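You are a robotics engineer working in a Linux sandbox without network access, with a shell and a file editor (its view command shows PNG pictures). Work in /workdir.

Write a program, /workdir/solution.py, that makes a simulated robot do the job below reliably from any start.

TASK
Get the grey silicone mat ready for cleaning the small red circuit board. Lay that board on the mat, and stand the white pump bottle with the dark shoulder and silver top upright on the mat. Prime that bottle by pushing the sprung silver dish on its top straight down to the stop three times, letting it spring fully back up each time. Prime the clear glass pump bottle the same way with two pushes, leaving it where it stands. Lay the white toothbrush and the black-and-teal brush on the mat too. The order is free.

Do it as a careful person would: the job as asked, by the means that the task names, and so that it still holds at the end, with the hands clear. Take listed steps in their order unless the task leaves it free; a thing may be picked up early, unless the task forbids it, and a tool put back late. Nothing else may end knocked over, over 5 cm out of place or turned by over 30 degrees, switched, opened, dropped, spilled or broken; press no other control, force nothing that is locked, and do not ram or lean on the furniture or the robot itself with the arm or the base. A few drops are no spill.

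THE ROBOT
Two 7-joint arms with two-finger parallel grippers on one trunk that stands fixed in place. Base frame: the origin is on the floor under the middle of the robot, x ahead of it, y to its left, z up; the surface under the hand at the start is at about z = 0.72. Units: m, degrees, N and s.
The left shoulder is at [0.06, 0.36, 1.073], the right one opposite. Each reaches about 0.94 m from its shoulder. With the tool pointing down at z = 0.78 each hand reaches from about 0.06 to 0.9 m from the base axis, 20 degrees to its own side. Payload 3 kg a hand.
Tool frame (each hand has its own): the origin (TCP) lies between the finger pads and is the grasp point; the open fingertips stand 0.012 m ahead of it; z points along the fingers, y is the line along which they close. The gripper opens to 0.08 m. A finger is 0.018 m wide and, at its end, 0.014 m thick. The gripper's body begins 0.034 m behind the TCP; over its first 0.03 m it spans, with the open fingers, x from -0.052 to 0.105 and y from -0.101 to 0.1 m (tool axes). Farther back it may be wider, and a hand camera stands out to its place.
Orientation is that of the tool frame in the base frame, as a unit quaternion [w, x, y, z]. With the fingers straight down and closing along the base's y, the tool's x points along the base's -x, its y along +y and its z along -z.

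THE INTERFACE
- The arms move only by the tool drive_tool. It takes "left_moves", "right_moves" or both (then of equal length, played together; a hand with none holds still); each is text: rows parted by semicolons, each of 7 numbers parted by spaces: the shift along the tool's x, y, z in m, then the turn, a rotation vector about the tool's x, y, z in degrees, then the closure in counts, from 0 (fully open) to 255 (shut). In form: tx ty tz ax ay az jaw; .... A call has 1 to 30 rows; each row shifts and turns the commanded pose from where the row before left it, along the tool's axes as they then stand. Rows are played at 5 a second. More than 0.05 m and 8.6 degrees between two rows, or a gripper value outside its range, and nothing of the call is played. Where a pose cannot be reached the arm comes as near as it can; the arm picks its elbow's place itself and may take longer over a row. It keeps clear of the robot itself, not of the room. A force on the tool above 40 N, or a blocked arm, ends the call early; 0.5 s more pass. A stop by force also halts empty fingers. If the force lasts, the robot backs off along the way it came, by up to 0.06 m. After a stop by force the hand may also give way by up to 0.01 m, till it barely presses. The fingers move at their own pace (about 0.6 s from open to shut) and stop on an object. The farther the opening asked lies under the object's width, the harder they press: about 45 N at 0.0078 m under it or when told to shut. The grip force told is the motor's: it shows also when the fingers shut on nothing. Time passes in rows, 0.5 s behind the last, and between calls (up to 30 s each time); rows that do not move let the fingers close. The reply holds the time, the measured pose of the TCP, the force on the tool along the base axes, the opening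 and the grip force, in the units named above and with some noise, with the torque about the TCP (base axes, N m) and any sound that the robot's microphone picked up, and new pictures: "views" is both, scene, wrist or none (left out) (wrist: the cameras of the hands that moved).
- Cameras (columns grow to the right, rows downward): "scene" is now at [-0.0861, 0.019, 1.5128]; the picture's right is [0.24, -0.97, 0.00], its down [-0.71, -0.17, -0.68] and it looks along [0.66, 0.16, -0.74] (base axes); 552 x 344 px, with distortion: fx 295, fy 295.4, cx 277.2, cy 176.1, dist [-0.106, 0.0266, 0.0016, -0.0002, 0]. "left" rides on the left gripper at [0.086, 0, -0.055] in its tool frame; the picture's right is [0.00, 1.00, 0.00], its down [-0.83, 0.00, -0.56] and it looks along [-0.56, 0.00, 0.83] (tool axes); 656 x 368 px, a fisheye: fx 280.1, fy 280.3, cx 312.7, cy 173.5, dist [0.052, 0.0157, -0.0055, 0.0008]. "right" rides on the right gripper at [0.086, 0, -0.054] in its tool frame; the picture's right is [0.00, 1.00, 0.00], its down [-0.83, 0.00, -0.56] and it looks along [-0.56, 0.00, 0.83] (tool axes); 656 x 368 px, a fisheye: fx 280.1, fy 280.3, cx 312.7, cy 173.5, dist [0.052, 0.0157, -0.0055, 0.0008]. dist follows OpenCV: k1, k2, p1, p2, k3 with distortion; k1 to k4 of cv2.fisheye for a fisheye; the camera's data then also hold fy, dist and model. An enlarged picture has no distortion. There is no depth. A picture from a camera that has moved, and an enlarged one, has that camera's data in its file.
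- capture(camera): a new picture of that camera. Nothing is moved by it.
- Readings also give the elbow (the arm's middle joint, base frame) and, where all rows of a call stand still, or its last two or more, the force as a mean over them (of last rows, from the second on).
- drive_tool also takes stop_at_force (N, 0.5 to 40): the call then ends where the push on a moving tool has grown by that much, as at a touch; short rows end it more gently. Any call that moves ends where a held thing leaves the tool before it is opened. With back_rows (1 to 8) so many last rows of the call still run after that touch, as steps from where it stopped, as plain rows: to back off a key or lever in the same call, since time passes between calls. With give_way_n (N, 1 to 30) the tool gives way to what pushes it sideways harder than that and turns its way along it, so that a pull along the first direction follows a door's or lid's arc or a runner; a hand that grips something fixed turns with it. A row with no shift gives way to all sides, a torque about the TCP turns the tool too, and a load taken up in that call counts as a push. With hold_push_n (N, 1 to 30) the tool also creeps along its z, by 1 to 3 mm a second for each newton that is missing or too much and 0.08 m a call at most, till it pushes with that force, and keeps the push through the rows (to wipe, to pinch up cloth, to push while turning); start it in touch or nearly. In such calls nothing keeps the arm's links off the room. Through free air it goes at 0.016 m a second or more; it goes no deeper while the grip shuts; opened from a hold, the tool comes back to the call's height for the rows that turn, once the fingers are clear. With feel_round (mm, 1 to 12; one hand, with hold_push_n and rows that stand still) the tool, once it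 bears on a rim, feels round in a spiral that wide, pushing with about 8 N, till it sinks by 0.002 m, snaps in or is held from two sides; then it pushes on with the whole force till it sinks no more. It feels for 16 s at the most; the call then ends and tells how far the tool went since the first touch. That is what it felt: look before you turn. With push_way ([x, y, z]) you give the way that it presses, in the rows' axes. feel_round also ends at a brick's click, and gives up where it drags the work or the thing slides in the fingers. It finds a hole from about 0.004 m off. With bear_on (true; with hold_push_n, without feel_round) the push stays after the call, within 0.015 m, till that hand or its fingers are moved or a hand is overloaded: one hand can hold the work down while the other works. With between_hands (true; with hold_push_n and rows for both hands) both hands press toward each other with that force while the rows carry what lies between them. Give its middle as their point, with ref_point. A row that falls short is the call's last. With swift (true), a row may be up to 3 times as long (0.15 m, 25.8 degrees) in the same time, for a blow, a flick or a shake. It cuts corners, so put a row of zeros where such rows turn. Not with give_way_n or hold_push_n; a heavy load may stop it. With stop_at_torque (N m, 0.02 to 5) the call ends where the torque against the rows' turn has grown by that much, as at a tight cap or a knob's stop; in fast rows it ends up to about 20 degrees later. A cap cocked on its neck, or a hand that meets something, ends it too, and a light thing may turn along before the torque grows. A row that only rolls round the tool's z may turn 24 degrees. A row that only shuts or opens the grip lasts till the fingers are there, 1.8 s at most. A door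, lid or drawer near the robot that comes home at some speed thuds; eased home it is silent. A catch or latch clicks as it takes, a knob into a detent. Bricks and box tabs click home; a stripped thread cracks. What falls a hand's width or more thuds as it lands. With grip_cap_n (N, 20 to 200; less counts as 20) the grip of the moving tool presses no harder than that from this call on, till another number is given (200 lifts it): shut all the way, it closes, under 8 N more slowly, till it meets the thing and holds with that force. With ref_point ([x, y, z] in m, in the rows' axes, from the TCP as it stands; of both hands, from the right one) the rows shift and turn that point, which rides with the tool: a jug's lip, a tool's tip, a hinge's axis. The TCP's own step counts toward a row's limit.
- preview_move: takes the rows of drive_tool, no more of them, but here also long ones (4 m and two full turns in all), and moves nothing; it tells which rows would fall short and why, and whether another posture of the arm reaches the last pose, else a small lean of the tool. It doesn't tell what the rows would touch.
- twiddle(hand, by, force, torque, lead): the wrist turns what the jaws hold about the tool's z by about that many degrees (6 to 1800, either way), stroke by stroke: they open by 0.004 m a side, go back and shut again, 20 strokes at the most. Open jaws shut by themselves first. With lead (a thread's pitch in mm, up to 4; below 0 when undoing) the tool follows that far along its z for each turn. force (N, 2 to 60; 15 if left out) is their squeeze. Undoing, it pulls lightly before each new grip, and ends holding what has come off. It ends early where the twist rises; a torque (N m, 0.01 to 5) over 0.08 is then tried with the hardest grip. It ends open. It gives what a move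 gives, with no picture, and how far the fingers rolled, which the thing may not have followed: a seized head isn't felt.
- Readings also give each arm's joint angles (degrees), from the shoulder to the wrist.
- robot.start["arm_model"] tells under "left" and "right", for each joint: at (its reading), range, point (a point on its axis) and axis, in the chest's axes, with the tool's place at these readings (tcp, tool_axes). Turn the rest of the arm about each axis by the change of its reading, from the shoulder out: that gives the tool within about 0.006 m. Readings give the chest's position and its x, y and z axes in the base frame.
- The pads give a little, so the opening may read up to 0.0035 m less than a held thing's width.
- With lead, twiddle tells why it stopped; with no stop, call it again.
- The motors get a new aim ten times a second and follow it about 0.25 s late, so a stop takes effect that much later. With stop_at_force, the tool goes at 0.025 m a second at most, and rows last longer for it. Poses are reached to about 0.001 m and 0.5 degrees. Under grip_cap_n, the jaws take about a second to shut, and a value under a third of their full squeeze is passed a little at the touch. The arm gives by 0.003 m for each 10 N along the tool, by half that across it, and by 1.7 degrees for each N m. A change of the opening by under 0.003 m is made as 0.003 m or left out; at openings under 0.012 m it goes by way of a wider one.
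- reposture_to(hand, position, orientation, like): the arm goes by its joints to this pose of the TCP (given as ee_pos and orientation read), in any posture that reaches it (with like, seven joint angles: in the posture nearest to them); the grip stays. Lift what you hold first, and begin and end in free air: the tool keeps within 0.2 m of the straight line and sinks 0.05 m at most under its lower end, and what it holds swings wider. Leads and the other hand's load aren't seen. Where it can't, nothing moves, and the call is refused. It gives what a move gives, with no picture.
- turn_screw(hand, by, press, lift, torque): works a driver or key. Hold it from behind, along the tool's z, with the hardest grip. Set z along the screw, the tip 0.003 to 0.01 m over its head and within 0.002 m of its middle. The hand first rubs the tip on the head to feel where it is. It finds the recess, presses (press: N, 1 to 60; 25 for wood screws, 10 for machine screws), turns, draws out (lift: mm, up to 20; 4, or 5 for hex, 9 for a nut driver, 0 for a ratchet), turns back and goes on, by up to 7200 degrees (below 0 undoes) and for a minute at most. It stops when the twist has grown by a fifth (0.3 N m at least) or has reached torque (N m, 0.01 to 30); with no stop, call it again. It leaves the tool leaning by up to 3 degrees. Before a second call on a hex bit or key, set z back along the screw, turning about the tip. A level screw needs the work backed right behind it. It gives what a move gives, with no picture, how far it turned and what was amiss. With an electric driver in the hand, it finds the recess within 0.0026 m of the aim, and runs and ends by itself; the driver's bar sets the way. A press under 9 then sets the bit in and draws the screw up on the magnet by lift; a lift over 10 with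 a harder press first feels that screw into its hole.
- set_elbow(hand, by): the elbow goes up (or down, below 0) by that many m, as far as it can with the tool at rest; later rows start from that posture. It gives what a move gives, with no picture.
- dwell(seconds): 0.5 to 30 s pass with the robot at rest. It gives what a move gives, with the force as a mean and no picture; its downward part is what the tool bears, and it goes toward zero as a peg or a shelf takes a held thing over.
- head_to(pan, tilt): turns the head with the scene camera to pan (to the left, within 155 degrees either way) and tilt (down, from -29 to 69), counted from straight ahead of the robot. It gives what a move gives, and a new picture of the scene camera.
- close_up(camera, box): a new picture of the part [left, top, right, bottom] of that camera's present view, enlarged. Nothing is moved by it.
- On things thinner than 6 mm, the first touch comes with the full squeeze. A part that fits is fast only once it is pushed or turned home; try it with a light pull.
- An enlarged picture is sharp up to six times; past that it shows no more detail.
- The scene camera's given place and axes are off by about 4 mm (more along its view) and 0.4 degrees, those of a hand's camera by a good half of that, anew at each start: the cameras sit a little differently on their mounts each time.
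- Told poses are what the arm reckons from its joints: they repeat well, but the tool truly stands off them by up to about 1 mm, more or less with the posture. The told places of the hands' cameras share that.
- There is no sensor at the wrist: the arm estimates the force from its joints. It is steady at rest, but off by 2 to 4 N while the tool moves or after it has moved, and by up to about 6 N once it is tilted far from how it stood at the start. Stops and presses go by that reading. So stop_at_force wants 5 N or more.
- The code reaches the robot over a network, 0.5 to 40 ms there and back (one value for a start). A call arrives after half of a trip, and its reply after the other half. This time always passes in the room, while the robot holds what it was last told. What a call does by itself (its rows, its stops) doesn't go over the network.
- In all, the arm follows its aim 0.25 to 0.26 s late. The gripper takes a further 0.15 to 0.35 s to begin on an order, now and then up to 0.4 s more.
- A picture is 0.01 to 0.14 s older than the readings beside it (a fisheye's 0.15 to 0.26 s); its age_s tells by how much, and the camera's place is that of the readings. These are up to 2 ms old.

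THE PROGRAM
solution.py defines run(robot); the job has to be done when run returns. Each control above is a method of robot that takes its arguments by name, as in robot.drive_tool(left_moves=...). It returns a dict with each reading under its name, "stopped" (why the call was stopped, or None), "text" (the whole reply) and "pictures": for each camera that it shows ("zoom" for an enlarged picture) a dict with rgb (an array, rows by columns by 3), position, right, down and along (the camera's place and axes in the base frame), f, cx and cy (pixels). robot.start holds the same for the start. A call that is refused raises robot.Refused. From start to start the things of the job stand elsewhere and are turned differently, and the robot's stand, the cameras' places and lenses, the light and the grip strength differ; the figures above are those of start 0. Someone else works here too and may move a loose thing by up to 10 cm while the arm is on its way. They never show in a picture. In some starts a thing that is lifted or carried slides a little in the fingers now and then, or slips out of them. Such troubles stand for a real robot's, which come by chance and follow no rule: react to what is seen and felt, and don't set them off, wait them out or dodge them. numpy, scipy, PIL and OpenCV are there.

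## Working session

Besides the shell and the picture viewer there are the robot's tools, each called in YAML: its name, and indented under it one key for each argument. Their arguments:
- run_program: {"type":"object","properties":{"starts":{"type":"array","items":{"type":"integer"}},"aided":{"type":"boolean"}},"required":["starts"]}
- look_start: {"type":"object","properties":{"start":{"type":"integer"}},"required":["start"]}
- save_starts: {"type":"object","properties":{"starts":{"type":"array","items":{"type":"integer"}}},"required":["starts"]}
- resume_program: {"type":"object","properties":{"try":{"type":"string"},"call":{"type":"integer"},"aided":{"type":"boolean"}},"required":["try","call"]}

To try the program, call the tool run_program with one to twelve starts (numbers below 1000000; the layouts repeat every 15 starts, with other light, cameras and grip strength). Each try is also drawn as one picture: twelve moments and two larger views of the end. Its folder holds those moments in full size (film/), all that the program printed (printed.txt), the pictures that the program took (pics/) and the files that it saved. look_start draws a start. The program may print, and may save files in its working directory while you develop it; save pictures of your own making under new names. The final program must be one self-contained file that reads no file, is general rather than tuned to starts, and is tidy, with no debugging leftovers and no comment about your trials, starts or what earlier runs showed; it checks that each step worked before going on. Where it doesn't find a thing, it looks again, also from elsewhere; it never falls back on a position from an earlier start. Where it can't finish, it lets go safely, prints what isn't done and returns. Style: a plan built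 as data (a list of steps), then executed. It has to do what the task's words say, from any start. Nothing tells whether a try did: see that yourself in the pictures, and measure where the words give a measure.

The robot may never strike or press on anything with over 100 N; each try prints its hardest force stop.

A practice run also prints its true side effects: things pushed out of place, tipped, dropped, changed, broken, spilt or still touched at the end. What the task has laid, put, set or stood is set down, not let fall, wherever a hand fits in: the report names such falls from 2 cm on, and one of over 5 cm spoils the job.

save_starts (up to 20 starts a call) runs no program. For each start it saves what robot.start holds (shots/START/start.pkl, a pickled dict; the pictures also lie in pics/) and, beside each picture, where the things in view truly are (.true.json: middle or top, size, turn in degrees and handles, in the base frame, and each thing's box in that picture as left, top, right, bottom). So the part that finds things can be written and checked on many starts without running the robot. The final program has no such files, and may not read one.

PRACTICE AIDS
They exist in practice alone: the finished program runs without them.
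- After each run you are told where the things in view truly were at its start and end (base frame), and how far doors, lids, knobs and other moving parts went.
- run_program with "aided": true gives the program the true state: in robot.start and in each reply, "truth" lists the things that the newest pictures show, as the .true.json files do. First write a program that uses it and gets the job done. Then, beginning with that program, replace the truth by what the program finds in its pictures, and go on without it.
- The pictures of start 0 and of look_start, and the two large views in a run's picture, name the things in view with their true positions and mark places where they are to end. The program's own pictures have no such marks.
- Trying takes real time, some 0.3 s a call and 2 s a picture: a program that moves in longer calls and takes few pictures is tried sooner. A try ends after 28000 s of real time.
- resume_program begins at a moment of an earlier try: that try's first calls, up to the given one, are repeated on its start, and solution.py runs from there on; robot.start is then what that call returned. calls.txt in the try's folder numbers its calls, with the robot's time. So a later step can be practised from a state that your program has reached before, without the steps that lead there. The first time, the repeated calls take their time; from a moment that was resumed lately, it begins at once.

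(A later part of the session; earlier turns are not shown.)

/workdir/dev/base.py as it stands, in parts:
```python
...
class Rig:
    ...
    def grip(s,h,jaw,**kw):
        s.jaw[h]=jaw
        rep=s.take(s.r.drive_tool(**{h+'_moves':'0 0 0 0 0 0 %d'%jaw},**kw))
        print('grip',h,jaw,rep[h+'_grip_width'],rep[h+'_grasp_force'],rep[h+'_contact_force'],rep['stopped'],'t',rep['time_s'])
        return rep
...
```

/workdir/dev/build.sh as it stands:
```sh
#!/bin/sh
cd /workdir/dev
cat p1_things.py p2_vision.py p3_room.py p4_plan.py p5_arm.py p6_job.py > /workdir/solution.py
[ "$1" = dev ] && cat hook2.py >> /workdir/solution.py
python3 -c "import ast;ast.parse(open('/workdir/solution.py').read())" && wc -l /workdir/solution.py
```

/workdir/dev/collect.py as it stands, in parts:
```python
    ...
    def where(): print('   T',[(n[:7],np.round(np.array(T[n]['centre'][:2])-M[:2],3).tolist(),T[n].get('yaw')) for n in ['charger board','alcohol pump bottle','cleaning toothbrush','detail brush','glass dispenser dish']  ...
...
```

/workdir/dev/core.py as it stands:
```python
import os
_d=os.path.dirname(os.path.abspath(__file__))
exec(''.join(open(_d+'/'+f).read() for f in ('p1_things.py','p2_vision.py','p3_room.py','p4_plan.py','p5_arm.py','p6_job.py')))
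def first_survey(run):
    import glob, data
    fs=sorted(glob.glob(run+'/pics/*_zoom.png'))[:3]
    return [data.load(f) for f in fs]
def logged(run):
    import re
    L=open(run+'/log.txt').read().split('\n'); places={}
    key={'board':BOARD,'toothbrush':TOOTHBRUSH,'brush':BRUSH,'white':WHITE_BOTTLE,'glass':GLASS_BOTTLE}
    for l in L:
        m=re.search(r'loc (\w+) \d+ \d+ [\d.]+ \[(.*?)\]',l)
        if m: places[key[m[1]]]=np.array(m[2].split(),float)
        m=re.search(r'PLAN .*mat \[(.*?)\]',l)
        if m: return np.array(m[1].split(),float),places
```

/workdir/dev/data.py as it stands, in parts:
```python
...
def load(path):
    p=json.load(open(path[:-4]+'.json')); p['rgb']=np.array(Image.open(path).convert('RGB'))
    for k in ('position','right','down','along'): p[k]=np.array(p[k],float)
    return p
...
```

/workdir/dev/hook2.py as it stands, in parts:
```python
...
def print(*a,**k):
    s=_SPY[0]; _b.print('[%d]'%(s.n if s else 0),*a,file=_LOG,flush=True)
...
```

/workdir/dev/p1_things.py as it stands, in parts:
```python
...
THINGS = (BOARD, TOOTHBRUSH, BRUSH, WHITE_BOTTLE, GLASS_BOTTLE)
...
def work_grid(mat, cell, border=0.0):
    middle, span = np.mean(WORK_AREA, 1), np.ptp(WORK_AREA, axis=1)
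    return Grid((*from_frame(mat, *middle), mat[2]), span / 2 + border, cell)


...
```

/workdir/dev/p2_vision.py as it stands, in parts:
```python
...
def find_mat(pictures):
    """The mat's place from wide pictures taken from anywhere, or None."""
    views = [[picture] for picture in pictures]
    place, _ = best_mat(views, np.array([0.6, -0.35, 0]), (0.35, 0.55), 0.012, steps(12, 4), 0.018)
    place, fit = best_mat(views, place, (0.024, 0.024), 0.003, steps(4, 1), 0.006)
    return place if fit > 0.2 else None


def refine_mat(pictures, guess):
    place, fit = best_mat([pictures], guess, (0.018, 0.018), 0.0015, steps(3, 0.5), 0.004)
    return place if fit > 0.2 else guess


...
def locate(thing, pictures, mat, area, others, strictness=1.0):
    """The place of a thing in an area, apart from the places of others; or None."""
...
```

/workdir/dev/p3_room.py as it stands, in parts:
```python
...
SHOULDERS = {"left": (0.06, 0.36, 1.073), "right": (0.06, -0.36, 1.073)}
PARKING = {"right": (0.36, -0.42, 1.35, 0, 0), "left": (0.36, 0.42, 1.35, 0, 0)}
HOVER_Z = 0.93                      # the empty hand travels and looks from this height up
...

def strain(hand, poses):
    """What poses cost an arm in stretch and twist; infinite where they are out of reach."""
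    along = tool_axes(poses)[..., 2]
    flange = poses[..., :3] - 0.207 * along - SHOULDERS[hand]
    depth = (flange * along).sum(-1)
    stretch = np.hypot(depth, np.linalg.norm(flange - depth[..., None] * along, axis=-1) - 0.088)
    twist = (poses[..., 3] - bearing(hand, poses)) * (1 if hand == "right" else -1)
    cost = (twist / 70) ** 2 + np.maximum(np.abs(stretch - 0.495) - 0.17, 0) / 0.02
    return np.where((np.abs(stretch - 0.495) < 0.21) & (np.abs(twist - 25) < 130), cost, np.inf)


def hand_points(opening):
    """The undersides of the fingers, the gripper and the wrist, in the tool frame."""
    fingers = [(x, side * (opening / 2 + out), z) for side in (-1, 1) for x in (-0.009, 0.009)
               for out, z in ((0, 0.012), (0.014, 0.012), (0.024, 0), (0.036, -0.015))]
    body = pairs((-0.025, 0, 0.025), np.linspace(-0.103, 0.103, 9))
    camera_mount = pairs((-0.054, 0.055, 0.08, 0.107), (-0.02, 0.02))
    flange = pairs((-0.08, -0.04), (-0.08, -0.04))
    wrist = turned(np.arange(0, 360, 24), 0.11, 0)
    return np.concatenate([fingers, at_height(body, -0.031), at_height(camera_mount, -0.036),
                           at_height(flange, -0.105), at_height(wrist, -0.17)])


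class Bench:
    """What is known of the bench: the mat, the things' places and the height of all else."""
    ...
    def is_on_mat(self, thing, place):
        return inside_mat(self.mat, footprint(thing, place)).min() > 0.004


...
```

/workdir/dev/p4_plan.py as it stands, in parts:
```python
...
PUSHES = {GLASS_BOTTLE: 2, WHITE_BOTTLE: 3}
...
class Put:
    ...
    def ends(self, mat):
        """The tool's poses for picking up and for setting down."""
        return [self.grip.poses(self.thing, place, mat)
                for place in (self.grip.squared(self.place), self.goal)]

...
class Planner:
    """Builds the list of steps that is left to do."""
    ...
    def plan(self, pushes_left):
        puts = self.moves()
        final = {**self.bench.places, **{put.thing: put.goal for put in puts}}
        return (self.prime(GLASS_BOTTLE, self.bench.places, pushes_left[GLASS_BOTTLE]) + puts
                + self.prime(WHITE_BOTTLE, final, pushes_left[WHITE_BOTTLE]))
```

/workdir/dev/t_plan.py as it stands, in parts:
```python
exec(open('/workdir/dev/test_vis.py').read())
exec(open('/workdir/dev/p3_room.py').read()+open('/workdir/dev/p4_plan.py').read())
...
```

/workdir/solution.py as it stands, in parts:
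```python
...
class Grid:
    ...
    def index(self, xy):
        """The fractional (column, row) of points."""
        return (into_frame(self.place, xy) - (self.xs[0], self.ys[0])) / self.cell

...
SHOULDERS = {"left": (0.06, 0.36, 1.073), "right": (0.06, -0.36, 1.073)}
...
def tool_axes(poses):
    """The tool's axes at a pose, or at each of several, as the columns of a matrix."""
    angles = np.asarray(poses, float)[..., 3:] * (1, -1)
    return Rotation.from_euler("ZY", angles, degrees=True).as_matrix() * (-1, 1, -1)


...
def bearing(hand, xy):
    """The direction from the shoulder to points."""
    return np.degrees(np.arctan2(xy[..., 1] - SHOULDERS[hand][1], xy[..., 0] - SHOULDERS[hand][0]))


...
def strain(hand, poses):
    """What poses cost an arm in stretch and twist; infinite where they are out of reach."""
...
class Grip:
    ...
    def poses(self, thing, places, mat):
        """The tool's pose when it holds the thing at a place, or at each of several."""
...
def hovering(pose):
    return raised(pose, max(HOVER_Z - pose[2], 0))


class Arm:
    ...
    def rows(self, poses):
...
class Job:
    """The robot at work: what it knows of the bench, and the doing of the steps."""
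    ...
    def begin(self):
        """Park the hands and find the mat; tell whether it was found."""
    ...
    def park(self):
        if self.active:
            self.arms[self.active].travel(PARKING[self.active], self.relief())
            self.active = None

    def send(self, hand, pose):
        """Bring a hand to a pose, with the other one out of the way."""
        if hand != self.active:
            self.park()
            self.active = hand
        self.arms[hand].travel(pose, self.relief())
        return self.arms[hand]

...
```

```bash
cd /workdir; cat dev/solution_run018.py.txt > solution.py; cat >> solution.py <<'E'


def run(robot):
    job = Job(robot); job.begin()
    log = open("probe.txt", "w")
    import json, re
    res = []
    for hand in ("left", "right"):
        arm = job.send(hand, np.array([0.38, 0.05 if hand == "left" else -0.1, 0.93, -60 if hand == "left" else 30, 0]))
        ys = (-0.25, -0.33, -0.41) if hand == "left" else (0.05, 0.2)
        for x, y, z, tw in product((0.27, 0.30, 0.34, 0.40), ys, (0.737, 0.816), (-90, -40, 10, 60, 110, 145)):
            pose = np.array([x, y, z, 0, 0.])
            pose[3] = bearing(hand, pose) + tw * (1 if hand == "right" else -1)
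            mid = (arm.pose() + hovering(pose)) / 2
            moves = {f"{hand}_moves": ";".join(arm.rows(np.array([mid, hovering(pose), pose])))}
            text = robot.preview_move(**moves)["text"]
            print(hand, x, y, z, tw, round(float(strain(hand, pose)), 1), "OK" if "fall short" not in text else text.replace("\n", " | ")[:420], file=log, flush=True)
    job.park()
E
python3 -c "import ast;ast.parse(open('/workdir/solution.py').read())"
```

```text
(no output)
```

run_program:
  starts: [234]

```text
start 234: the program ran to its end; ended at 33 s after 246 calls; force stops 0; side effects: none; picture: runs/019_start234/film.png
truly, at the start (base frame, m): charger board middle [0.381, 0.03, 0.728], turned 87.0 degrees; silicone work mat middle [0.451, -0.626, 0.722], turned -90.0 degrees; alcohol pump bottle middle [0.564, -0.124, 0.766], turned -164.0 degrees; pump bottle dish middle [0.564, -0.124, 0.835], slid to -0.0 (shut 0.0, open 0.006); glass dispenser dish middle [0.585, -0.385, 0.841], slid to -0.0 (shut 0.0, open 0.006); cleaning toothbrush middle [0.477, 0.039, 0.727], turned -64.0 degrees; detail brush middle [0.275, -0.042, 0.727], turned -80.0 degrees; focus knob middle [0.438, -0.711, 0.993], turned to -0.3 degrees (shut -180.0, open 180.0); microscope head arm middle [0.473, -0.686, 0.951], turned to -0.0 degrees (shut -35.0, open 35.0); video microscope middle [0.321, -0.734, 1.011], slid to -0.0 (shut -0.02, open 0.02); ring light lead middle [0.391, -0.694, 0.902]; head lock knob middle [0.5, -0.717, 0.994], turned to 0.0 degrees (shut 0.0, open 180.0); zoom ring middle [0.313, -0.729, 0.943], turned to 0.0 degrees (shut 0.0, open 120.0); video cable middle [0.412, -0.732, 1.161]; microscope boom link middle [0.576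, -0.637, 0.95], turned to -0.0 degrees (shut -18.0, open 4.0); camera power lead middle [0.36, -0.777, 1.089]
truly, at the end (base frame, m): charger board middle [0.381, 0.03, 0.728], turned 87.0 degrees; silicone work mat middle [0.451, -0.626, 0.722], turned -90.0 degrees; alcohol pump bottle middle [0.564, -0.124, 0.766], turned -164.0 degrees; pump bottle dish middle [0.564, -0.124, 0.835], slid to -0.0 (shut 0.0, open 0.006); glass dispenser dish middle [0.585, -0.385, 0.841], slid to -0.0 (shut 0.0, open 0.006); cleaning toothbrush middle [0.477, 0.039, 0.727], turned -64.0 degrees; detail brush middle [0.275, -0.042, 0.727], turned -80.0 degrees; video cable middle [0.412, -0.732, 1.161]; camera power lead middle [0.36, -0.777, 1.089]
truly, parts that move: pump bottle dish slides from 0 (shut) to 6 (open) mm: -0 at the start, -0 to -0 on the way, -0 at the end; glass dispenser dish slides from 0 (shut) to 6 (open) mm: -0 at the start, -0 to -0 on the way, -0 at the end; focus knob turns from -180 (shut) to 180 (open) degrees: -0.3 at the start, -0.3 to -0.3 on the way, -0.3 at the end; microscope head arm turns from -35 (shut) to 35 (open) degrees: -0 at the start, -0 to -0 on the way, -0 at the end; video microscope slides from -20 (shut) to 20 (open) mm: -0 at the start, -0 to -0 on the way, -0 at the end; head lock knob turns from 0 (shut) to 180 (open) degrees: 0 at the start, 0 to 0 on the way, 0 at the end; zoom ring turns from 0 (shut) to 120 (open) degrees: 0 at the start, 0 to 0 on the way, 0 at the end; microscope boom link turns from -18 (shut) to 4 (open) degrees: -0 at the start, -0 to -0 on the way, -0 at the end
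```

```bash
cd /workdir; cp dev/solution_run018.py.txt solution.py; f=runs/019_start234/probe.txt; grep -c OK $f; grep -vc OK $f; grep -v OK $f | head -4; echo; awk '{k=$1" "$2" "$3" "$4; r[k]=r[k]" "$6($7=="OK"?"":"!"); if(!(k in s)){s[k]=1;o[n++]=k}} END{for(i=0;i<n;i++)print o[i],":",r[o[i]]}' $f; grep -v OK $f | cut -d' ' -f7- | sed 's/[-0-9.]\+/N/g' | cut -c1-200| sort | uniq -c | sort -rn | head
```

```text
186
54
left 0.27 -0.33 0.737 -90 1.7 left hand would fall short: row 2 (row 2: the arm would meet the other arm; short by 0.02 m and 4.0 degrees; another posture of the arm reaches the last pose)
left 0.27 -0.33 0.737 -40 0.3 left hand would fall short: row 2 (row 2: the arm would meet the other arm; short by 0.013 m and 1.0 degrees; another posture of the arm reaches the last pose)
left 0.27 -0.33 0.737 10 0.0 left hand would fall short: row 2 (row 2: the arm would meet the other arm; short by 0.011 m and 1.0 degrees; another posture of the arm reaches the last pose)
left 0.27 -0.33 0.816 -90 1.7 left hand would fall short: row 2 (row 2: the arm would meet the other arm; short by 0.02 m and 4.0 degrees; no clear posture reaches the last pose from here; it does with the tool turned by [-14.0, -4.0, 0.0] degrees about the base axes)

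left 0.27 -0.25 0.737 :  1.7 0.3 0.0 0.7 2.5 4.3
left 0.27 -0.25 0.816 :  1.7 0.3 0.0 0.7 2.5 4.3
left 0.27 -0.33 0.737 :  1.7! 0.3! 0.0! 0.7 2.5 4.3
left 0.27 -0.33 0.816 :  1.7! 0.3! 0.0! 0.7 2.5 4.3
left 0.27 -0.41 0.737 :  inf! inf! inf! inf! inf! inf!
left 0.27 -0.41 0.816 :  inf! inf! inf! inf! inf! inf!
left 0.3 -0.25 0.737 :  1.7 0.3 0.0 0.7 2.5 4.3
left 0.3 -0.25 0.816 :  1.7 0.3 0.0 0.7 2.5 4.3
left 0.3 -0.33 0.737 :  1.7 0.3 0.0 0.7 2.5 4.3
left 0.3 -0.33 0.816 :  1.7 0.3 0.0 0.7 2.5 4.3
left 0.3 -0.41 0.737 :  inf! inf! inf! inf! inf! inf!
left 0.3 -0.41 0.816 :  inf! inf! inf! inf! inf! inf!
left 0.34 -0.25 0.737 :  1.7 0.3 0.0 0.7 2.5 4.3
left 0.34 -0.25 0.816 :  1.7 0.3 0.0 0.7 2.5 4.3
left 0.34 -0.33 0.737 :  1.9 0.5 0.2 0.9 2.7 4.5
left 0.34 -0.33 0.816 :  1.7 0.3 0.0 0.7 2.5 4.3
left 0.34 -0.41 0.737 :  inf! inf! inf! inf! inf! inf!
left 0.34 -0.41 0.816 :  inf! inf! inf! inf! inf! inf!
left 0.4 -0.25 0.737 :  1.7 0.3 0.0 0.7 2.5 4.3
left 0.4 -0.25 0.816 :  1.7 0.3 0.0 0.7 2.5 4.3
left 0.4 -0.33 0.737 :  3.1 1.7 1.4 2.2 3.9 5.7
left 0.4 -0.33 0.816 :  2.6 1.2 0.9 1.6 3.4 5.2
left 0.4 -0.41 0.737 :  inf! inf! inf! inf! inf! inf!
left 0.4 -0.41 0.816 :  inf! inf! inf! inf! inf! inf!
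right 0.27 0.05 0.737 :  1.7 0.3 0.0 0.7 2.5 4.3
right 0.27 0.05 0.816 :  1.7 0.3 0.0 0.7 2.5 4.3
right 0.27 0.2 0.737 :  1.7 0.3 0.0 0.7 2.5 4.3
right 0.27 0.2 0.816 :  1.7 0.3 0.0 0.7 2.5 4.3
right 0.3 0.05 0.737 :  1.7 0.3 0.0 0.7 2.5 4.3
right 0.3 0.05 0.816 :  1.7 0.3 0.0 0.7 2.5 4.3
right 0.3 0.2 0.737 :  1.7 0.3 0.0 0.7 2.5 4.3
right 0.3 0.2 0.816 :  1.7 0.3 0.0 0.7 2.5 4.3
right 0.34 0.05 0.737 :  1.7 0.3 0.0 0.7 2.5 4.3
right 0.34 0.05 0.816 :  1.7 0.3 0.0 0.7 2.5 4.3
right 0.34 0.2 0.737 :  1.7 0.3 0.0 0.7 2.5 4.3
right 0.34 0.2 0.816 :  1.7 0.3 0.0 0.7 2.5 4.3
right 0.4 0.05 0.737 :  1.7 0.3 0.0 0.7 2.5 4.3
right 0.4 0.05 0.816 :  1.7 0.3 0.0 0.7 2.5 4.3
right 0.4 0.2 0.737 :  1.7 0.3 0.0 0.7 2.5 4.3
right 0.4 0.2 0.816 :  1.7 0.3 0.0 0.7 2.5 4.3
     18 left hand would fall short: row N, N (row N: the arm is stretched; short by N m and N degrees; no clear posture reaches the last pose from here)
     16 left hand would fall short: row N, N (row N: the arm would meet the other arm; short by N m and N degrees; no clear posture reaches the last pose from here; it does with the tool turned by [N, N, N] d
      8 left hand would fall short: row N (row N: the arm would meet the other arm; short by N m and N degrees; no clear posture reaches the last pose from here; it does with the tool turned by [N, N, N] degr
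      6 left hand would fall short: row N, N (row N: the arm is stretched; short by N m and N degrees; no clear posture reaches the last pose from here; it does with the tool turned by [N, N, N] degrees about
      5 left hand would fall short: row N (row N: the arm would meet the other arm; short by N m and N degrees; another posture of the arm reaches the last pose)
      1 left hand would fall short: row N, N (row N: the arm would meet the other arm; short by N m and N degrees; another posture of the arm reaches the last pose)
```

```bash
cd /workdir; cat dev/solution_run018.py.txt > solution.py; cat >> solution.py <<'E'


def run(robot):
    job = Job(robot); job.begin()
    log = open("probe.txt", "w")
    rng = np.random.default_rng(0)
    hand = "left"
    arm = job.send(hand, np.array([0.38, 0.05, 0.93, -60, 0]))
    n = 0
    while n < 600:
        pose = np.array([rng.uniform(0.25, 0.42), rng.uniform(-0.48, -0.2), rng.choice((0.737, 0.816)), 0, rng.choice((0, 0, 12, 12, 22))])
        pose[3] = bearing(hand, pose) - rng.uniform(-100, 150)
        if strain(hand, pose) == np.inf:
            continue
        n += 1
        mid = (arm.pose() + hovering(pose)) / 2
        moves = {f"{hand}_moves": ";".join(arm.rows(np.array([mid, pose, hovering(pose)])))}
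        text = robot.preview_move(**moves)["text"]
        print(*np.round(pose, 4), "OK" if "fall short" not in text else text.replace("\n", " | ")[:160], file=log, flush=True)
    job.park()
E
python3 -c "import ast;ast.parse(open('/workdir/solution.py').read())"
```

```text
(no output)
```

resume_program:
  try: "019_start234"
  call: 0

```text
refused: call: 1 to 246 in that try
```

run_program:
  starts: [234]

```text
start 234: the program ran to its end; ended at 22 s after 604 calls; force stops 0; side effects: none; picture: runs/020_start234/film.png
truly, at the start (base frame, m): charger board middle [0.381, 0.03, 0.728], turned 87.0 degrees; silicone work mat middle [0.451, -0.626, 0.722], turned -90.0 degrees; alcohol pump bottle middle [0.564, -0.124, 0.766], turned -164.0 degrees; pump bottle dish middle [0.564, -0.124, 0.835], slid to -0.0 (shut 0.0, open 0.006); glass dispenser dish middle [0.585, -0.385, 0.841], slid to -0.0 (shut 0.0, open 0.006); cleaning toothbrush middle [0.477, 0.039, 0.727], turned -64.0 degrees; detail brush middle [0.275, -0.042, 0.727], turned -80.0 degrees; focus knob middle [0.438, -0.711, 0.993], turned to -0.3 degrees (shut -180.0, open 180.0); microscope head arm middle [0.473, -0.686, 0.951], turned to -0.0 degrees (shut -35.0, open 35.0); video microscope middle [0.321, -0.734, 1.011], slid to -0.0 (shut -0.02, open 0.02); ring light lead middle [0.391, -0.694, 0.902]; head lock knob middle [0.5, -0.717, 0.994], turned to 0.0 degrees (shut 0.0, open 180.0); zoom ring middle [0.313, -0.729, 0.943], turned to 0.0 degrees (shut 0.0, open 120.0); video cable middle [0.412, -0.732, 1.161]; microscope boom link middle [0.576, -0.637, 0.95], turned to -0.0 degrees (shut -18.0, open 4.0); camera power lead middle [0.36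, -0.777, 1.089]
truly, at the end (base frame, m): charger board middle [0.381, 0.03, 0.728], turned 87.0 degrees; silicone work mat middle [0.451, -0.626, 0.722], turned -90.0 degrees; alcohol pump bottle middle [0.564, -0.124, 0.766], turned -164.0 degrees; pump bottle dish middle [0.564, -0.124, 0.835], slid to -0.0 (shut 0.0, open 0.006); glass dispenser dish middle [0.585, -0.385, 0.841], slid to -0.0 (shut 0.0, open 0.006); cleaning toothbrush middle [0.477, 0.039, 0.727], turned -64.0 degrees; detail brush middle [0.275, -0.042, 0.727], turned -80.0 degrees; video cable middle [0.412, -0.732, 1.161]; camera power lead middle [0.36, -0.777, 1.089]
truly, parts that move: pump bottle dish slides from 0 (shut) to 6 (open) mm: -0 at the start, -0 to -0 on the way, -0 at the end; glass dispenser dish slides from 0 (shut) to 6 (open) mm: -0 at the start, -0 to -0 on the way, -0 at the end; focus knob turns from -180 (shut) to 180 (open) degrees: -0.3 at the start, -0.3 to -0.3 on the way, -0.3 at the end; microscope head arm turns from -35 (shut) to 35 (open) degrees: -0 at the start, -0 to -0 on the way, -0 at the end; video microscope slides from -20 (shut) to 20 (open) mm: -0 at the start, -0 to -0 on the way, -0 at the end; head lock knob turns from 0 (shut) to 180 (open) degrees: 0 at the start, 0 to 0 on the way, 0 at the end; zoom ring turns from 0 (shut) to 120 (open) degrees: 0 at the start, 0 to 0 on the way, 0 at the end; microscope boom link turns from -18 (shut) to 4 (open) degrees: -0 at the start, -0 to -0 on the way, -0 at the end
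```

```bash
cd /workdir; cp dev/solution_run018.py.txt solution.py; cat > /tmp/fit.py <<'E'
import sys; sys.path.insert(0,'/workdir/dev')
from core import *
L=[l.split(None,5) for l in open('/workdir/runs/020_start234/probe.txt')]
P=np.array([[float(v) for v in l[:5]] for l in L]); ok=np.array([l[5].startswith('OK') for l in L]); oth=np.array(['other arm' in l[5] for l in L])
print(len(P),ok.sum(),oth.sum())
from collections import Counter; import re
print(Counter(re.sub(r'[-0-9.]+','N',l[5])[:80] for l in L).most_common(6))
H=P.copy(); H[:,2]=0.93
for back in (0,0.1,0.15,0.207,0.26,0.3):
    fl=P[:,:3]-back*tool_axes(P)[...,2]
    d=np.linalg.norm(fl[:,:2]-SHOULDERS['right'][:2],axis=1)
    best=min((((d<t)!=oth).sum(),round(t,3)) for t in np.arange(0.15,0.35,0.002))
    print(back,best,'max d failing',np.sort(d[oth])[-5:].round(3),'min d ok',np.sort(d[ok])[:3].round(3))
fl=P[:,:3]-0.207*tool_axes(P)[...,2]; d=np.linalg.norm(fl[:,:2]-SHOULDERS['right'][:2],axis=1)
for a in np.arange(0.14,0.32,0.01):
    m=(d>=a)&(d<a+.01); print('%.2f'%a,m.sum(),oth[m].sum(),(~ok&~oth)[m].sum())
E
python3 /tmp/fit.py; cat dev/t_layouts.py; cat dev/t_plan.py | head -60
```

```text
600 527 66
[('OK\n', 527), ('left hand would fall short: row N (row N: the arm would meet the other arm; shor', 53), ('left hand would fall short: row N, N (row N: the arm would meet the other arm; s', 13), ("left hand would fall short: row N, N (row N: the arm would meet the robot's body", 6), ("left hand would fall short: row N (row N: the arm would meet the robot's body; s", 1)]
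0 (np.int64(54), np.float64(0.212)) max d failing [0.253 0.257 0.27  0.282 0.286] min d ok [0.197 0.198 0.2  ]
0.1 (np.int64(37), np.float64(0.212)) max d failing [0.231 0.231 0.245 0.249 0.252] min d ok [0.198 0.206 0.207]
0.15 (np.int64(36), np.float64(0.212)) max d failing [0.225 0.227 0.228 0.231 0.243] min d ok [0.201 0.202 0.207]
0.207 (np.int64(36), np.float64(0.212)) max d failing [0.224 0.225 0.225 0.228 0.232] min d ok [0.191 0.197 0.2  ]
0.26 (np.int64(40), np.float64(0.208)) max d failing [0.223 0.224 0.225 0.225 0.228] min d ok [0.18  0.189 0.194]
0.3 (np.int64(43), np.float64(0.204)) max d failing [0.22  0.224 0.225 0.225 0.228] min d ok [0.172 0.18  0.181]
0.14 1 1 0
0.15 4 3 1
0.16 4 4 0
0.17 9 7 2
0.18 5 5 0
0.19 16 12 2
0.20 27 15 0
0.21 33 11 0
0.22 21 5 0
0.23 26 1 0
0.24 37 0 0
0.25 29 0 0
0.26 32 0 0
0.27 32 0 0
0.28 45 0 0
0.29 49 0 0
0.30 36 0 0
0.31 32 0 0
exec(open('/workdir/dev/test_vis.py').read())
import pickle
for s in range(15):
    T=shot_truth(s); st=pickle.load(open(f'/workdir/shots/{s}/start.pkl','rb'))
    M=np.array(T['silicone work mat']['centre'][:2])
    print(s,'M',M.round(3),'scope',(M+[-0.135,-0.11]).round(2),'R',np.round(st['right_ee_pos'],2),'rel',(st['right_ee_pos'][:2]-M).round(2),'L',np.round(st['left_ee_pos'],2),(st['left_ee_pos'][:2]-M).round(2), [n for th,n in NAMES.items() if n not in T])
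T=shot_truth(0); M=np.array(T['silicone work mat']['centre']); M[2]=0.72
for n,t in T.items(): print(n,(np.array(t['centre'])-M).round(3),t.get('size'))
exec(open('/workdir/dev/test_vis.py').read())
exec(open('/workdir/dev/p3_room.py').read()+open('/workdir/dev/p4_plan.py').read())
import glob,pickle,os
def ref_clutter():
    if os.path.exists('/tmp/clutter.npy'): return np.load('/tmp/clutter.npy')
    P=run_pics('/workdir/runs/005_start13')
    sv=[(load(f),e) for f,e in P if e['tag']=='survey']
    e=sv[-1][1]; M=e['things']['silicone work mat']['centre']
    pics=[p for p,_ in sv][1:]
    mat=refine_mat(pics,np.array([M[0],M[1],0.]))
    places={th:locate(th,pics,mat,Grid((*e['things'][NAMES[th]]['centre'][:2],0),(0.02,0.02),0.003))[1] for th in THINGS}
    b=Bench(mat); b.note_clutter(pics,places); np.save('/tmp/clutter.npy',b.clutter); return b.clutter
CL=ref_clutter()
def bench_of(s):
    T=shot_truth(s); b=Bench(np.array([*T['silicone work mat']['centre'][:2],0.])); b.clutter=CL.copy()
    b.places={th:np.array([*T[n]['centre'][:2],(T[n].get('yaw') or 0) if isinstance(th,Flat) else 0]) for th,n in NAMES.items()}
    return b
def draw(b,plan):
    g=work_grid(b.mat,0.0015,0.04); h=b.grid.sample(np.maximum(b.fixed,b.clutter),g.points())
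    im=np.repeat((230-np.sqrt(h)*330).clip(0,255)[...,None],3,-1).astype(np.uint8)
    col={BOARD:(220,0,0),TOOTHBRUSH:(0,160,0),BRUSH:(0,120,220),WHITE_BOTTLE:(200,0,200),GLASS_BOTTLE:(200,150,0)}
    def poly(xy,c,fill=False):
        q=cv2.convexHull(np.rint(g.index(xy)).astype(np.int32))
        cv2.fillConvexPoly(im,q,c) if fill else cv2.polylines(im,[q],True,c,1)
    places=dict(b.places)
    for th,p in places.items(): poly(footprint(th,p),col[th],True)
    txt=[]
    for st in plan:
        if isinstance(st,Put):
            c=col[st.thing]; rel=Relief(b,places,st.thing); cost,way=carry_route(st,rel)
            poly(footprint(st.thing,st.goal),c,True)
            cv2.polylines(im,[np.rint(g.index(way[:,:2])).astype(np.int32)],False,c,1)
            for pl,op in((st.place,st.grip.opening),(st.goal,st.grip.width+RELEASE_PLAY)):
                pose=st.grip.poses(st.thing,pl[None],b.mat); f=from_tool(pose,hand_points(op)[:16])[0]
                poly(f[:8,:2],c); poly(f[8:,:2],c)
                cam=from_tool(pose,np.array([[0.086,0,-0.055]]))[0,0]; cv2.circle(im,np.rint(g.index(cam[:2])).astype(int).tolist(),3,c,1)
            p0=st.grip.poses(st.thing,st.place,b.mat); p1=st.grip.poses(st.thing,st.goal,b.mat)
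            d0=rel.depths(from_tool(p0[None],hand_points(st.grip.opening)))[0]
            txt.append('%s:%s t%d a%d y%d>%d lift%d c%d'%(st.thing.name.split()[-1][:5],st.grip.hand[0],st.grip.tilt,st.grip.along*1000,p0[3],p1[3],(way[:,2].max()-p0[2])*1000,(d0>0.004).sum()))
            places[st.thing]=st.goal
        else: txt.append('P%s t%d y%d'%(st.hand[0],st.tilt,st.yaw))
    return np.rot90(im[::-1],1).copy(),' | '.join(txt)
if __name__=='__main__':
    out=[]
    for s in (map(int,sys.argv[1:]) if sys.argv[1:] else range(15)):
        b=bench_of(s); t=time.time(); pl=Planner(b,[]); pl.info=(999,99); plan=pl.plan(PUSHES); t=time.time()-t
        im,txt=draw(b,plan); print(s,'%.1fs'%t,'%d/%d'%pl.info,txt,flush=True); cv2.putText(im,str(s),(5,25),0,0.8,(0,0,0),2); out.append(im[:,80:])
    while len(out)%3: out.append(out[0]*0)
    Image.fromarray(np.concatenate([np.concatenate(out[i:i+3],1) for i in range(0,len(out),3)],0)).save('/tmp/plan.png')
```

```bash
cd /workdir/dev; python3 - <<'E'
s=open('p3_room.py').read()
old=s[s.index('def strain('):s.index('def hand_points(')]
new='''def strain(hand, poses):
    """What poses cost an arm in stretch, twist and room; infinite where they are out of reach."""
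    along = tool_axes(poses)[..., 2]
    wrist = poses[..., :3] - 0.207 * along
    reach = wrist - SHOULDERS[hand]
    depth = (reach * along).sum(-1)
    stretch = np.hypot(depth, np.linalg.norm(reach - depth[..., None] * along, axis=-1) - 0.088)
    twist = (poses[..., 3] - bearing(hand, poses)) * (1 if hand == "right" else -1)
    room = np.linalg.norm(wrist[..., :2] - SHOULDERS[OTHER_HAND[hand]][:2], axis=-1)
    cost = ((twist / 70) ** 2 + np.maximum(np.abs(stretch - 0.495) - 0.17, 0) / 0.02
            + np.maximum(SHOULDER_ROOM - room, 0) / 0.001)
    return np.where((np.abs(stretch - 0.495) < 0.21) & (np.abs(twist - 25) < 130), cost, np.inf)


'''
s=s.replace(old,new)
s=s.replace('''PARKING = {''','''OTHER_HAND = {"left": "right", "right": "left"}
SHOULDER_ROOM = 0.24                # a wrist nearer to the other shoulder may meet that arm
PARKING = {''',1)
open('p3_room.py','w').write(s)
E
./build.sh; diff solution_run018.py.txt ../solution.py; awk 'length>100' ../solution.py; cat core.py; cat t_stress2.py
```

```text
1232 /workdir/solution.py
503a504,505
> OTHER_HAND = {"left": "right", "right": "left"}
> SHOULDER_ROOM = 0.24                # a wrist nearer to the other shoulder may meet that arm
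534c536
<     """What poses cost an arm in stretch and twist; infinite where they are out of reach."""
---
>     """What poses cost an arm in stretch, twist and room; infinite where they are out of reach."""
536,538c538,541
<     flange = poses[..., :3] - 0.207 * along - SHOULDERS[hand]
<     depth = (flange * along).sum(-1)
<     stretch = np.hypot(depth, np.linalg.norm(flange - depth[..., None] * along, axis=-1) - 0.088)
---
>     wrist = poses[..., :3] - 0.207 * along
>     reach = wrist - SHOULDERS[hand]
>     depth = (reach * along).sum(-1)
>     stretch = np.hypot(depth, np.linalg.norm(reach - depth[..., None] * along, axis=-1) - 0.088)
540c543,545
<     cost = (twist / 70) ** 2 + np.maximum(np.abs(stretch - 0.495) - 0.17, 0) / 0.02
---
>     room = np.linalg.norm(wrist[..., :2] - SHOULDERS[OTHER_HAND[hand]][:2], axis=-1)
>     cost = ((twist / 70) ** 2 + np.maximum(np.abs(stretch - 0.495) - 0.17, 0) / 0.02
>             + np.maximum(SHOULDER_ROOM - room, 0) / 0.001)
import os
_d=os.path.dirname(os.path.abspath(__file__))
exec(''.join(open(_d+'/'+f).read() for f in ('p1_things.py','p2_vision.py','p3_room.py','p4_plan.py','p5_arm.py','p6_job.py')))
def first_survey(run):
    import glob, data
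    fs=sorted(glob.glob(run+'/pics/*_zoom.png'))[:3]
    return [data.load(f) for f in fs]
def logged(run):
    import re
    L=open(run+'/log.txt').read().split('\n'); places={}
    key={'board':BOARD,'toothbrush':TOOTHBRUSH,'brush':BRUSH,'white':WHITE_BOTTLE,'glass':GLASS_BOTTLE}
    for l in L:
        m=re.search(r'loc (\w+) \d+ \d+ [\d.]+ \[(.*?)\]',l)
        if m: places[key[m[1]]]=np.array(m[2].split(),float)
        m=re.search(r'PLAN .*mat \[(.*?)\]',l)
        if m: return np.array(m[1].split(),float),places
from core import *
import core, sys, glob, time
from multiprocessing import Pool
cv2.setNumThreads(1)
runs=sorted(glob.glob('../runs/010_start*')+glob.glob('../runs/009_start2[59]')+glob.glob('../runs/009_start26'))
def one(run):
    rng=np.random.default_rng(int(run[-2:])); out=[]
    pics=first_survey(run); mat,places=logged(run)
    bench=Bench(mat,places,[pics]); pl=Planner(bench,[])
    for k in range(int(sys.argv[1])):
        thing=TO_MAT[k%4]
        rel=Relief(bench,places,thing)
        for _ in range(1000):
            p=places[thing]+np.array([*turned(rng.uniform(0,360),rng.uniform(0.04,0.1),0),0])
            fp=footprint(thing,p)
            if rel.depths(at_height(fp,floor_z(mat,fp))[None])[0,0]<0.004 and inside_table(mat,fp).min()>0.005: break
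        now={thing:p,GLASS_BOTTLE:places[GLASS_BOTTLE]}
        rel=Relief(bench,now,thing)
        n=[len(list(pl.grips(thing,p,rel,t))) for t in (False,True)]
        out.append((run[-7:],thing.name,np.round(into_frame(mat,p),3).tolist(),round(p[2]),n))
    return out
if __name__=='__main__':
    with Pool(2) as P: R=sum(P.map(one,runs,1),[])
    print(len(R),'steep only',sum(r[4][0]==0 and r[4][1]>0 for r in R))
    for r in R:
        if not any(r[4]): print(r)
```

```bash
cd /workdir/dev; cat > t_all_plans.py <<'E'
from core import *
import glob,data,time
from multiprocessing import Pool
cv2.setNumThreads(1)
def one(run):
    mat=find_mat([data.load(f) for f in sorted(glob.glob(run+'/pics/000_*.png'))])
    pics=first_survey(run); mat=refine_mat(pics,mat); places={}
    for t in THINGS:
        p=locate(t,pics,mat,work_grid(mat,0.003),places)
        if p is not None: places[t]=p
    b=Bench(mat,places,[pics]); plan=Planner(b,[]).plan(PUSHES); out=[]
    for s in plan:
        if isinstance(s,Put):
            room=min(np.linalg.norm((e[:3]-0.207*tool_axes(e)[:,2])[:2]-SHOULDERS[OTHER_HAND[s.grip.hand]][:2]) for e in s.ends(mat))
            out.append('%s:%s t%d r%.2f%s'%(s.thing.name.split()[-1][:5],s.grip.hand[0],s.grip.tilt,room,'' if b.is_on_mat(s.thing,s.goal) else ' (via)'))
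        else: out.append('P'+s.hand[0])
    return '%s L%d n=%d %s'%(run[-3:],int(run[-3:])%15,len(places),' | '.join(out))
if __name__=='__main__':
    with Pool(2) as P:
        for r in P.imap(one,sorted(glob.glob('../runs/01[78]_start*'))): print(r,flush=True)
E
timeout 570 python3 t_all_plans.py
```

```text
202 L7 n=5 Pr | board:r t0 r0.57 | brush:l t0 r0.44 | tooth:l t0 r0.56 | bottl:l t0 r0.51 | Pl
203 L8 n=5 Pr | brush:l t0 r0.51 | bottl:l t0 r0.64 | board:r t0 r0.63 | tooth:r t0 r0.68 | Pr
204 L9 n=5 Pr | brush:l t0 r0.25 | board:r t0 r0.46 | tooth:l t0 r0.31 | bottl:r t12 r0.68 | Pr
205 L10 n=5 Pr | board:r t0 r0.58 | tooth:l t0 r0.44 | brush:l t0 r0.55 | bottl:l t0 r0.50 | Pl
206 L11 n=5 Pr | board:r t0 r0.57 | tooth:l t0 r0.43 | bottl:l t0 r0.49 | brush:l t0 r0.60 | Pl
207 L12 n=5 Pr | board:l t0 r0.25 | brush:l t0 r0.33 | tooth:l t0 r0.39 | bottl:l t0 r0.37 | Pl
208 L13 n=5 Pr | tooth:l t0 r0.44 | brush:l t0 r0.54 | bottl:l t12 r0.47 | board:r t0 r0.68 | Pl
209 L14 n=5 Pr | board:r t0 r0.58 | tooth:l t0 r0.44 | brush:r t0 r0.53 | bottl:l t0 r0.50 | Pl
210 L0 n=5 Pr | board:r t0 r0.63 | brush:l t0 r0.50 | tooth:l t0 r0.61 | bottl:l t0 r0.57 | Pr
211 L1 n=5 Pr | board:l t0 r0.56 | brush:l t0 r0.44 | bottl:l t0 r0.49 | tooth:l t0 r0.64 | Pr
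212 L2 n=5 Pr | brush:r t0 r0.58 | tooth:r t0 r0.40 | bottl:l t0 r0.40 | board:r t0 r0.60 | Pl
213 L3 n=5 Pr | tooth:r t0 r0.41 | board:l t0 r0.36 | bottl:r t0 r0.65 | brush:l t0 r0.48 | Pr
214 L4 n=5 Pr | board:r t0 r0.61 | tooth:r t0 r0.53 | brush:l t0 r0.56 | bottl:l t12 r0.47 | Pr
215 L5 n=5 Pr | brush:l t0 r0.48 | tooth:r t0 r0.37 | bottl:r t12 r0.66 | board:r t0 r0.65 | Pr
216 L6 n=5 Pr | brush:l t0 r0.55 | board:l t0 r0.67 | bottl:l t12 r0.72 | tooth:l t0 r0.62 | Pr
219 L9 n=5 Pr | brush:l t0 r0.25 | board:r t0 r0.46 | tooth:l t0 r0.32 | bottl:r t0 r0.70 | Pr
222 L12 n=5 Pr | board:l t0 r0.26 | brush:l t0 r0.37 | tooth:r t0 r0.39 | bottl:l t0 r0.32 | Pl
234 L9 n=5 Pr | brush:r t0 r0.45 | board:l t0 r0.25 | bottl:r t0 r0.70 | tooth:l t0 r0.32 | Pr
237 L12 n=5 Pr | board:l t0 r0.25 | brush:l t0 r0.36 | tooth:l t0 r0.32 | bottl:l t0 r0.42 | Pl
252 L12 n=5 Pr | board:l t0 r0.26 | brush:l t0 r0.37 | tooth:r t0 r0.39 | bottl:l t0 r0.32 | Pl
```

run_program:
  starts: [309,312,324,327,300,301,302,303,304,305,306,307]

```text
start 309: the program ran to its end; ended at 363 s after 152 calls; force stops 0; side effects: none; picture: runs/021_start309/film.png
truly, at the start (base frame, m): charger board middle [0.381, 0.03, 0.728], turned 87.0 degrees; silicone work mat middle [0.451, -0.626, 0.722], turned -90.0 degrees; alcohol pump bottle middle [0.564, -0.124, 0.766], turned -164.0 degrees; pump bottle dish middle [0.564, -0.124, 0.835], slid to -0.0 (shut 0.0, open 0.006); glass dispenser dish middle [0.585, -0.385, 0.841], slid to -0.0 (shut 0.0, open 0.006); cleaning toothbrush middle [0.477, 0.039, 0.727], turned -64.0 degrees; detail brush middle [0.275, -0.042, 0.727], turned -80.0 degrees; microscope head arm middle [0.473, -0.686, 0.951], turned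 to -0.0 degrees (shut -35.0, open 35.0); focus knob middle [0.438, -0.711, 0.993], turned to -0.3 degrees (shut -180.0, open 180.0); microscope boom link middle [0.576, -0.637, 0.95], turned to -0.0 degrees (shut -18.0, open 4.0); head lock knob middle [0.5, -0.717, 0.994], turned to 0.0 degrees (shut 0.0, open 180.0); ring light lead middle [0.391, -0.694, 0.902]; video microscope middle [0.321, -0.734, 1.011], slid to -0.0 (shut -0.02, open 0.02); video cable middle [0.412, -0.732, 1.161]; microscope boom middle [0.661, -0.472, 0.92], turned to 0.0 degrees (shut -4.0, open 18.0); zoom ring middle [0.313, -0.729, 0.943], turned to 0.0 degrees (shut 0.0, open 120.0)
truly, at the end (base frame, m): charger board middle [0.409, -0.32, 0.731], turned 90.0 degrees; silicone work mat middle [0.451, -0.626, 0.722], turned -90.0 degrees; alcohol pump bottle middle [0.481, -0.326, 0.77], turned 166.0 degrees; pump bottle dish middle [0.481, -0.326, 0.838], slid to -0.0 (shut 0.0, open 0.006); glass dispenser dish middle [0.585, -0.384, 0.841], slid to -0.0 (shut 0.0, open 0.006); cleaning toothbrush middle [0.424, -0.438, 0.73], turned -151.0 degrees; detail brush middle [0.317, -0.351, 0.73], turned -60.0 degrees; video cable middle [0.412, -0.732, 1.161]; camera power lead middle [0.36, -0.777, 1.089]
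truly, parts that move: pump bottle dish slides from 0 (shut) to 6 (open) mm: -0 at the start, -0 to 6 on the way, -0 at the end; glass dispenser dish slides from 0 (shut) to 6 (open) mm: -0 at the start, -0 to 6 on the way, -0 at the end; microscope head arm turns from -35 (shut) to 35 (open) degrees: -0 at the start, -0 to -0 on the way, -0 at the end; focus knob turns from -180 (shut) to 180 (open) degrees: -0.3 at the start, -0.3 to -0.3 on the way, -0.3 at the end; microscope boom link turns from -18 (shut) to 4 (open) degrees: -0 at the start, -0 to -0 on the way, -0 at the end; head lock knob turns from 0 (shut) to 180 (open) degrees: 0 at the start, 0 to 0 on the way, 0 at the end; video microscope slides from -20 (shut) to 20 (open) mm: -0 at the start, -0 to -0 on the way, -0 at the end; microscope boom turns from -4 (shut) to 18 (open) degrees: 0 at the start, 0 to 0 on the way, 0 at the end
Now: push the dish of the glass pump bottle 2 time(s) with the right hand.
Now: put the black-and-teal brush at (0.32, -0.36) with the left hand.
Now: put the red circuit board at (0.41, -0.33) with the left hand.
Now: put the white pump bottle at (0.48, -0.33) with the right hand.
Now: put the white toothbrush at (0.29, -0.47) with the left hand.
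Planning anew: the way of the white toothbrush is out of reach.
Now: put the white toothbrush at (0.42, -0.44) with the right hand.
Now: push the dish of the white pump bottle 3 time(s) with the right hand.
The mat is ready.

start 312: the program ran to its end; ended at 331 s after 142 calls; force stops 0; side effects: none; picture: runs/021_start312/film.png
truly, at the start (base frame, m): charger board middle [0.279, -0.107, 0.728], turned -101.0 degrees; silicone work mat middle [0.451, -0.526, 0.722], turned -90.0 degrees; alcohol pump bottle middle [0.502, -0.03, 0.766], turned -57.0 degrees; pump bottle dish middle [0.502, -0.03, 0.835], slid to -0.0 (shut 0.0, open 0.006); glass dispenser dish middle [0.585, -0.285, 0.841], slid to -0.0 (shut 0.0, open 0.006); cleaning toothbrush middle [0.361, 0.123, 0.727], turned 78.0 degrees; detail brush middle [0.292, 0.062, 0.727], turned -110.0 degrees; video cable middle [0.412, -0.632, 1.161]; focus knob middle [0.438, -0.611, 0.993], turned to -0.3 degrees (shut -180.0, open 180.0); microscope head arm middle [0.473, -0.586, 0.951], turned to -0.0 degrees (shut -35.0, open 35.0); head lock knob middle [0.5, -0.617, 0.994], turned to 0.0 degrees (shut 0.0, open 180.0); video microscope middle [0.321, -0.634, 1.011], slid to -0.0 (shut -0.02, open 0.02); camera power lead middle [0.36, -0.677, 1.089]; microscope boom link middle [0.576, -0.537, 0.95], turned to -0.0 degrees (shut -18.0, open 4.0); ring light lead middle [0.391, -0.594, 0.902]; zoom ring middle [0.313, -0.629, 0.943], turned to 0.0 degrees (shut 0.0, open 120.0)
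truly, at the end (base frame, m): charger board middle [0.386, -0.296, 0.731], turned -91.0 degrees; silicone work mat middle [0.451, -0.526, 0.722], turned -90.0 degrees; alcohol pump bottle middle [0.464, -0.281, 0.77], turned -57.0 degrees; pump bottle dish middle [0.464, -0.281, 0.838], slid to -0.0 (shut 0.0, open 0.006); glass dispenser dish middle [0.585, -0.285, 0.841], slid to -0.0 (shut 0.0, open 0.006); cleaning toothbrush middle [0.295, -0.325, 0.73], turned 90.0 degrees; detail brush middle [0.433, -0.221, 0.73], turned 180.0 degrees; video cable middle [0.412, -0.632, 1.161]; camera power lead middle [0.36, -0.677, 1.089]; video microscope middle [0.321, -0.634, 1.011], slid to -0.0 (shut -0.02, open 0.02); focus knob middle [0.438, -0.611, 0.993], turned to -0.3 degrees (shut -180.0, open 180.0); head lock knob middle [0.5, -0.617, 0.994], turned to 0.0 degrees (shut 0.0, open 180.0); microscope head arm middle [0.473, -0.586, 0.951], turned to -0.0 degrees (shut -35.0, open 35.0)
truly, parts that move: pump bottle dish slides from 0 (shut) to 6 (open) mm: -0 at the start, -0 to 6 on the way, -0 at the end; glass dispenser dish slides from 0 (shut) to 6 (open) mm: -0 at the start, -0 to 6 on the way, -0 at the end; focus knob turns from -180 (shut) to 180 (open) degrees: -0.3 at the start, -0.3 to -0.3 on the way, -0.3 at the end; microscope head arm turns from -35 (shut) to 35 (open) degrees: -0 at the start, -0 to -0 on the way, -0 at the end; head lock knob turns from 0 (shut) to 180 (open) degrees: 0 at the start, 0 to 0 on the way, 0 at the end; video microscope slides from -20 (shut) to 20 (open) mm: -0 at the start, -0 to -0 on the way, -0 at the end; microscope boom link turns from -18 (shut) to 4 (open) degrees: -0 at the start, -0 to -0 on the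 way, -0 at the end; zoom ring turns from 0 (shut) to 120 (open) degrees: 0 at the start, 0 to 0 on the way, 0 at the end
Now: push the dish of the glass pump bottle 2 time(s) with the right hand.
Now: put the red circuit board at (0.39, -0.30) with the left hand.
Now: put the white toothbrush at (0.30, -0.33) with the left hand.
Now: put the black-and-teal brush at (0.44, -0.22) with the right hand.
Now: put the white pump bottle at (0.47, -0.28) with the right hand.
Now: push the dish of the white pump bottle 3 time(s) with the right hand.
The mat is ready.

start 324: the program ran to its end; ended at 345 s after 143 calls; force stops 0; side effects: none; picture: runs/021_start324/film.png
truly, at the start (base frame, m): charger board middle [0.381, 0.03, 0.728], turned 87.0 degrees; silicone work mat middle [0.451, -0.626, 0.722], turned -90.0 degrees; alcohol pump bottle middle [0.564, -0.124, 0.766], turned -164.0 degrees; pump bottle dish middle [0.564, -0.124, 0.835], slid to -0.0 (shut 0.0, open 0.006); glass dispenser dish middle [0.585, -0.385, 0.841], slid to -0.0 (shut 0.0, open 0.006); cleaning toothbrush middle [0.477, 0.039, 0.727], turned -64.0 degrees; detail brush middle [0.275, -0.042, 0.727], turned -80.0 degrees; focus knob middle [0.438, -0.711, 0.993], turned to -0.3 degrees (shut -180.0, open 180.0); microscope head arm middle [0.473, -0.686, 0.951], turned to -0.0 degrees (shut -35.0, open 35.0); ring light lead middle [0.391, -0.694, 0.902]; video microscope middle [0.321, -0.734, 1.011], slid to -0.0 (shut -0.02, open 0.02); microscope boom link middle [0.576, -0.637, 0.95], turned to -0.0 degrees (shut -18.0, open 4.0); head lock knob middle [0.5, -0.717, 0.994], turned to 0.0 degrees (shut 0.0, open 180.0); video cable middle [0.412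, -0.732, 1.161]; zoom ring middle [0.313, -0.729, 0.943], turned to 0.0 degrees (shut 0.0, open 120.0); air hose middle [0.752, 0.049, 0.986]
truly, at the end (base frame, m): charger board middle [0.415, -0.417, 0.731], turned 14.0 degrees; silicone work mat middle [0.451, -0.626, 0.722], turned -90.0 degrees; alcohol pump bottle middle [0.475, -0.375, 0.77], turned -163.0 degrees; pump bottle dish middle [0.475, -0.375, 0.838], slid to -0.0 (shut 0.0, open 0.006); glass dispenser dish middle [0.585, -0.385, 0.841], slid to -0.0 (shut 0.0, open 0.006); cleaning toothbrush middle [0.411, -0.316, 0.73], turned 0.0 degrees; detail brush middle [0.319, -0.369, 0.73], turned -61.0 degrees; video cable middle [0.412, -0.732, 1.161]; camera power lead middle [0.36, -0.777, 1.089]
truly, parts that move: pump bottle dish slides from 0 (shut) to 6 (open) mm: -0 at the start, -0 to 5.6 on the way, -0 at the end; glass dispenser dish slides from 0 (shut) to 6 (open) mm: -0 at the start, -0 to 6 on the way, -0 at the end; focus knob turns from -180 (shut) to 180 (open) degrees: -0.3 at the start, -0.3 to -0.3 on the way, -0.3 at the end; microscope head arm turns from -35 (shut) to 35 (open) degrees: -0 at the start, -0 to -0 on the way, -0 at the end; video microscope slides from -20 (shut) to 20 (open) mm: -0 at the start, -0 to -0 on the way, -0 at the end; microscope boom link turns from -18 (shut) to 4 (open) degrees: -0 at the start, -0 to -0 on the way, -0 at the end; head lock knob turns from 0 (shut) to 180 (open) degrees: 0 at the start, 0 to 0 on the way, 0 at the end; zoom ring turns from 0 (shut) to 120 (open) degrees: 0 at the start, 0 to 0 on the way, 0 at the end
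Now: push the dish of the glass pump bottle 2 time(s) with the right hand.
Now: put the black-and-teal brush at (0.32, -0.36) with the left hand.
Now: put the red circuit board at (0.42, -0.42) with the right hand.
Now: put the white toothbrush at (0.41, -0.32) with the left hand.
Now: put the white pump bottle at (0.48, -0.37) with the right hand.
Now: push the dish of the white pump bottle 3 time(s) with the right hand.
The mat is ready.

start 327: the program ran to its end; ended at 339 s after 143 calls; force stops 0; side effects: none; picture: runs/021_start327/film.png
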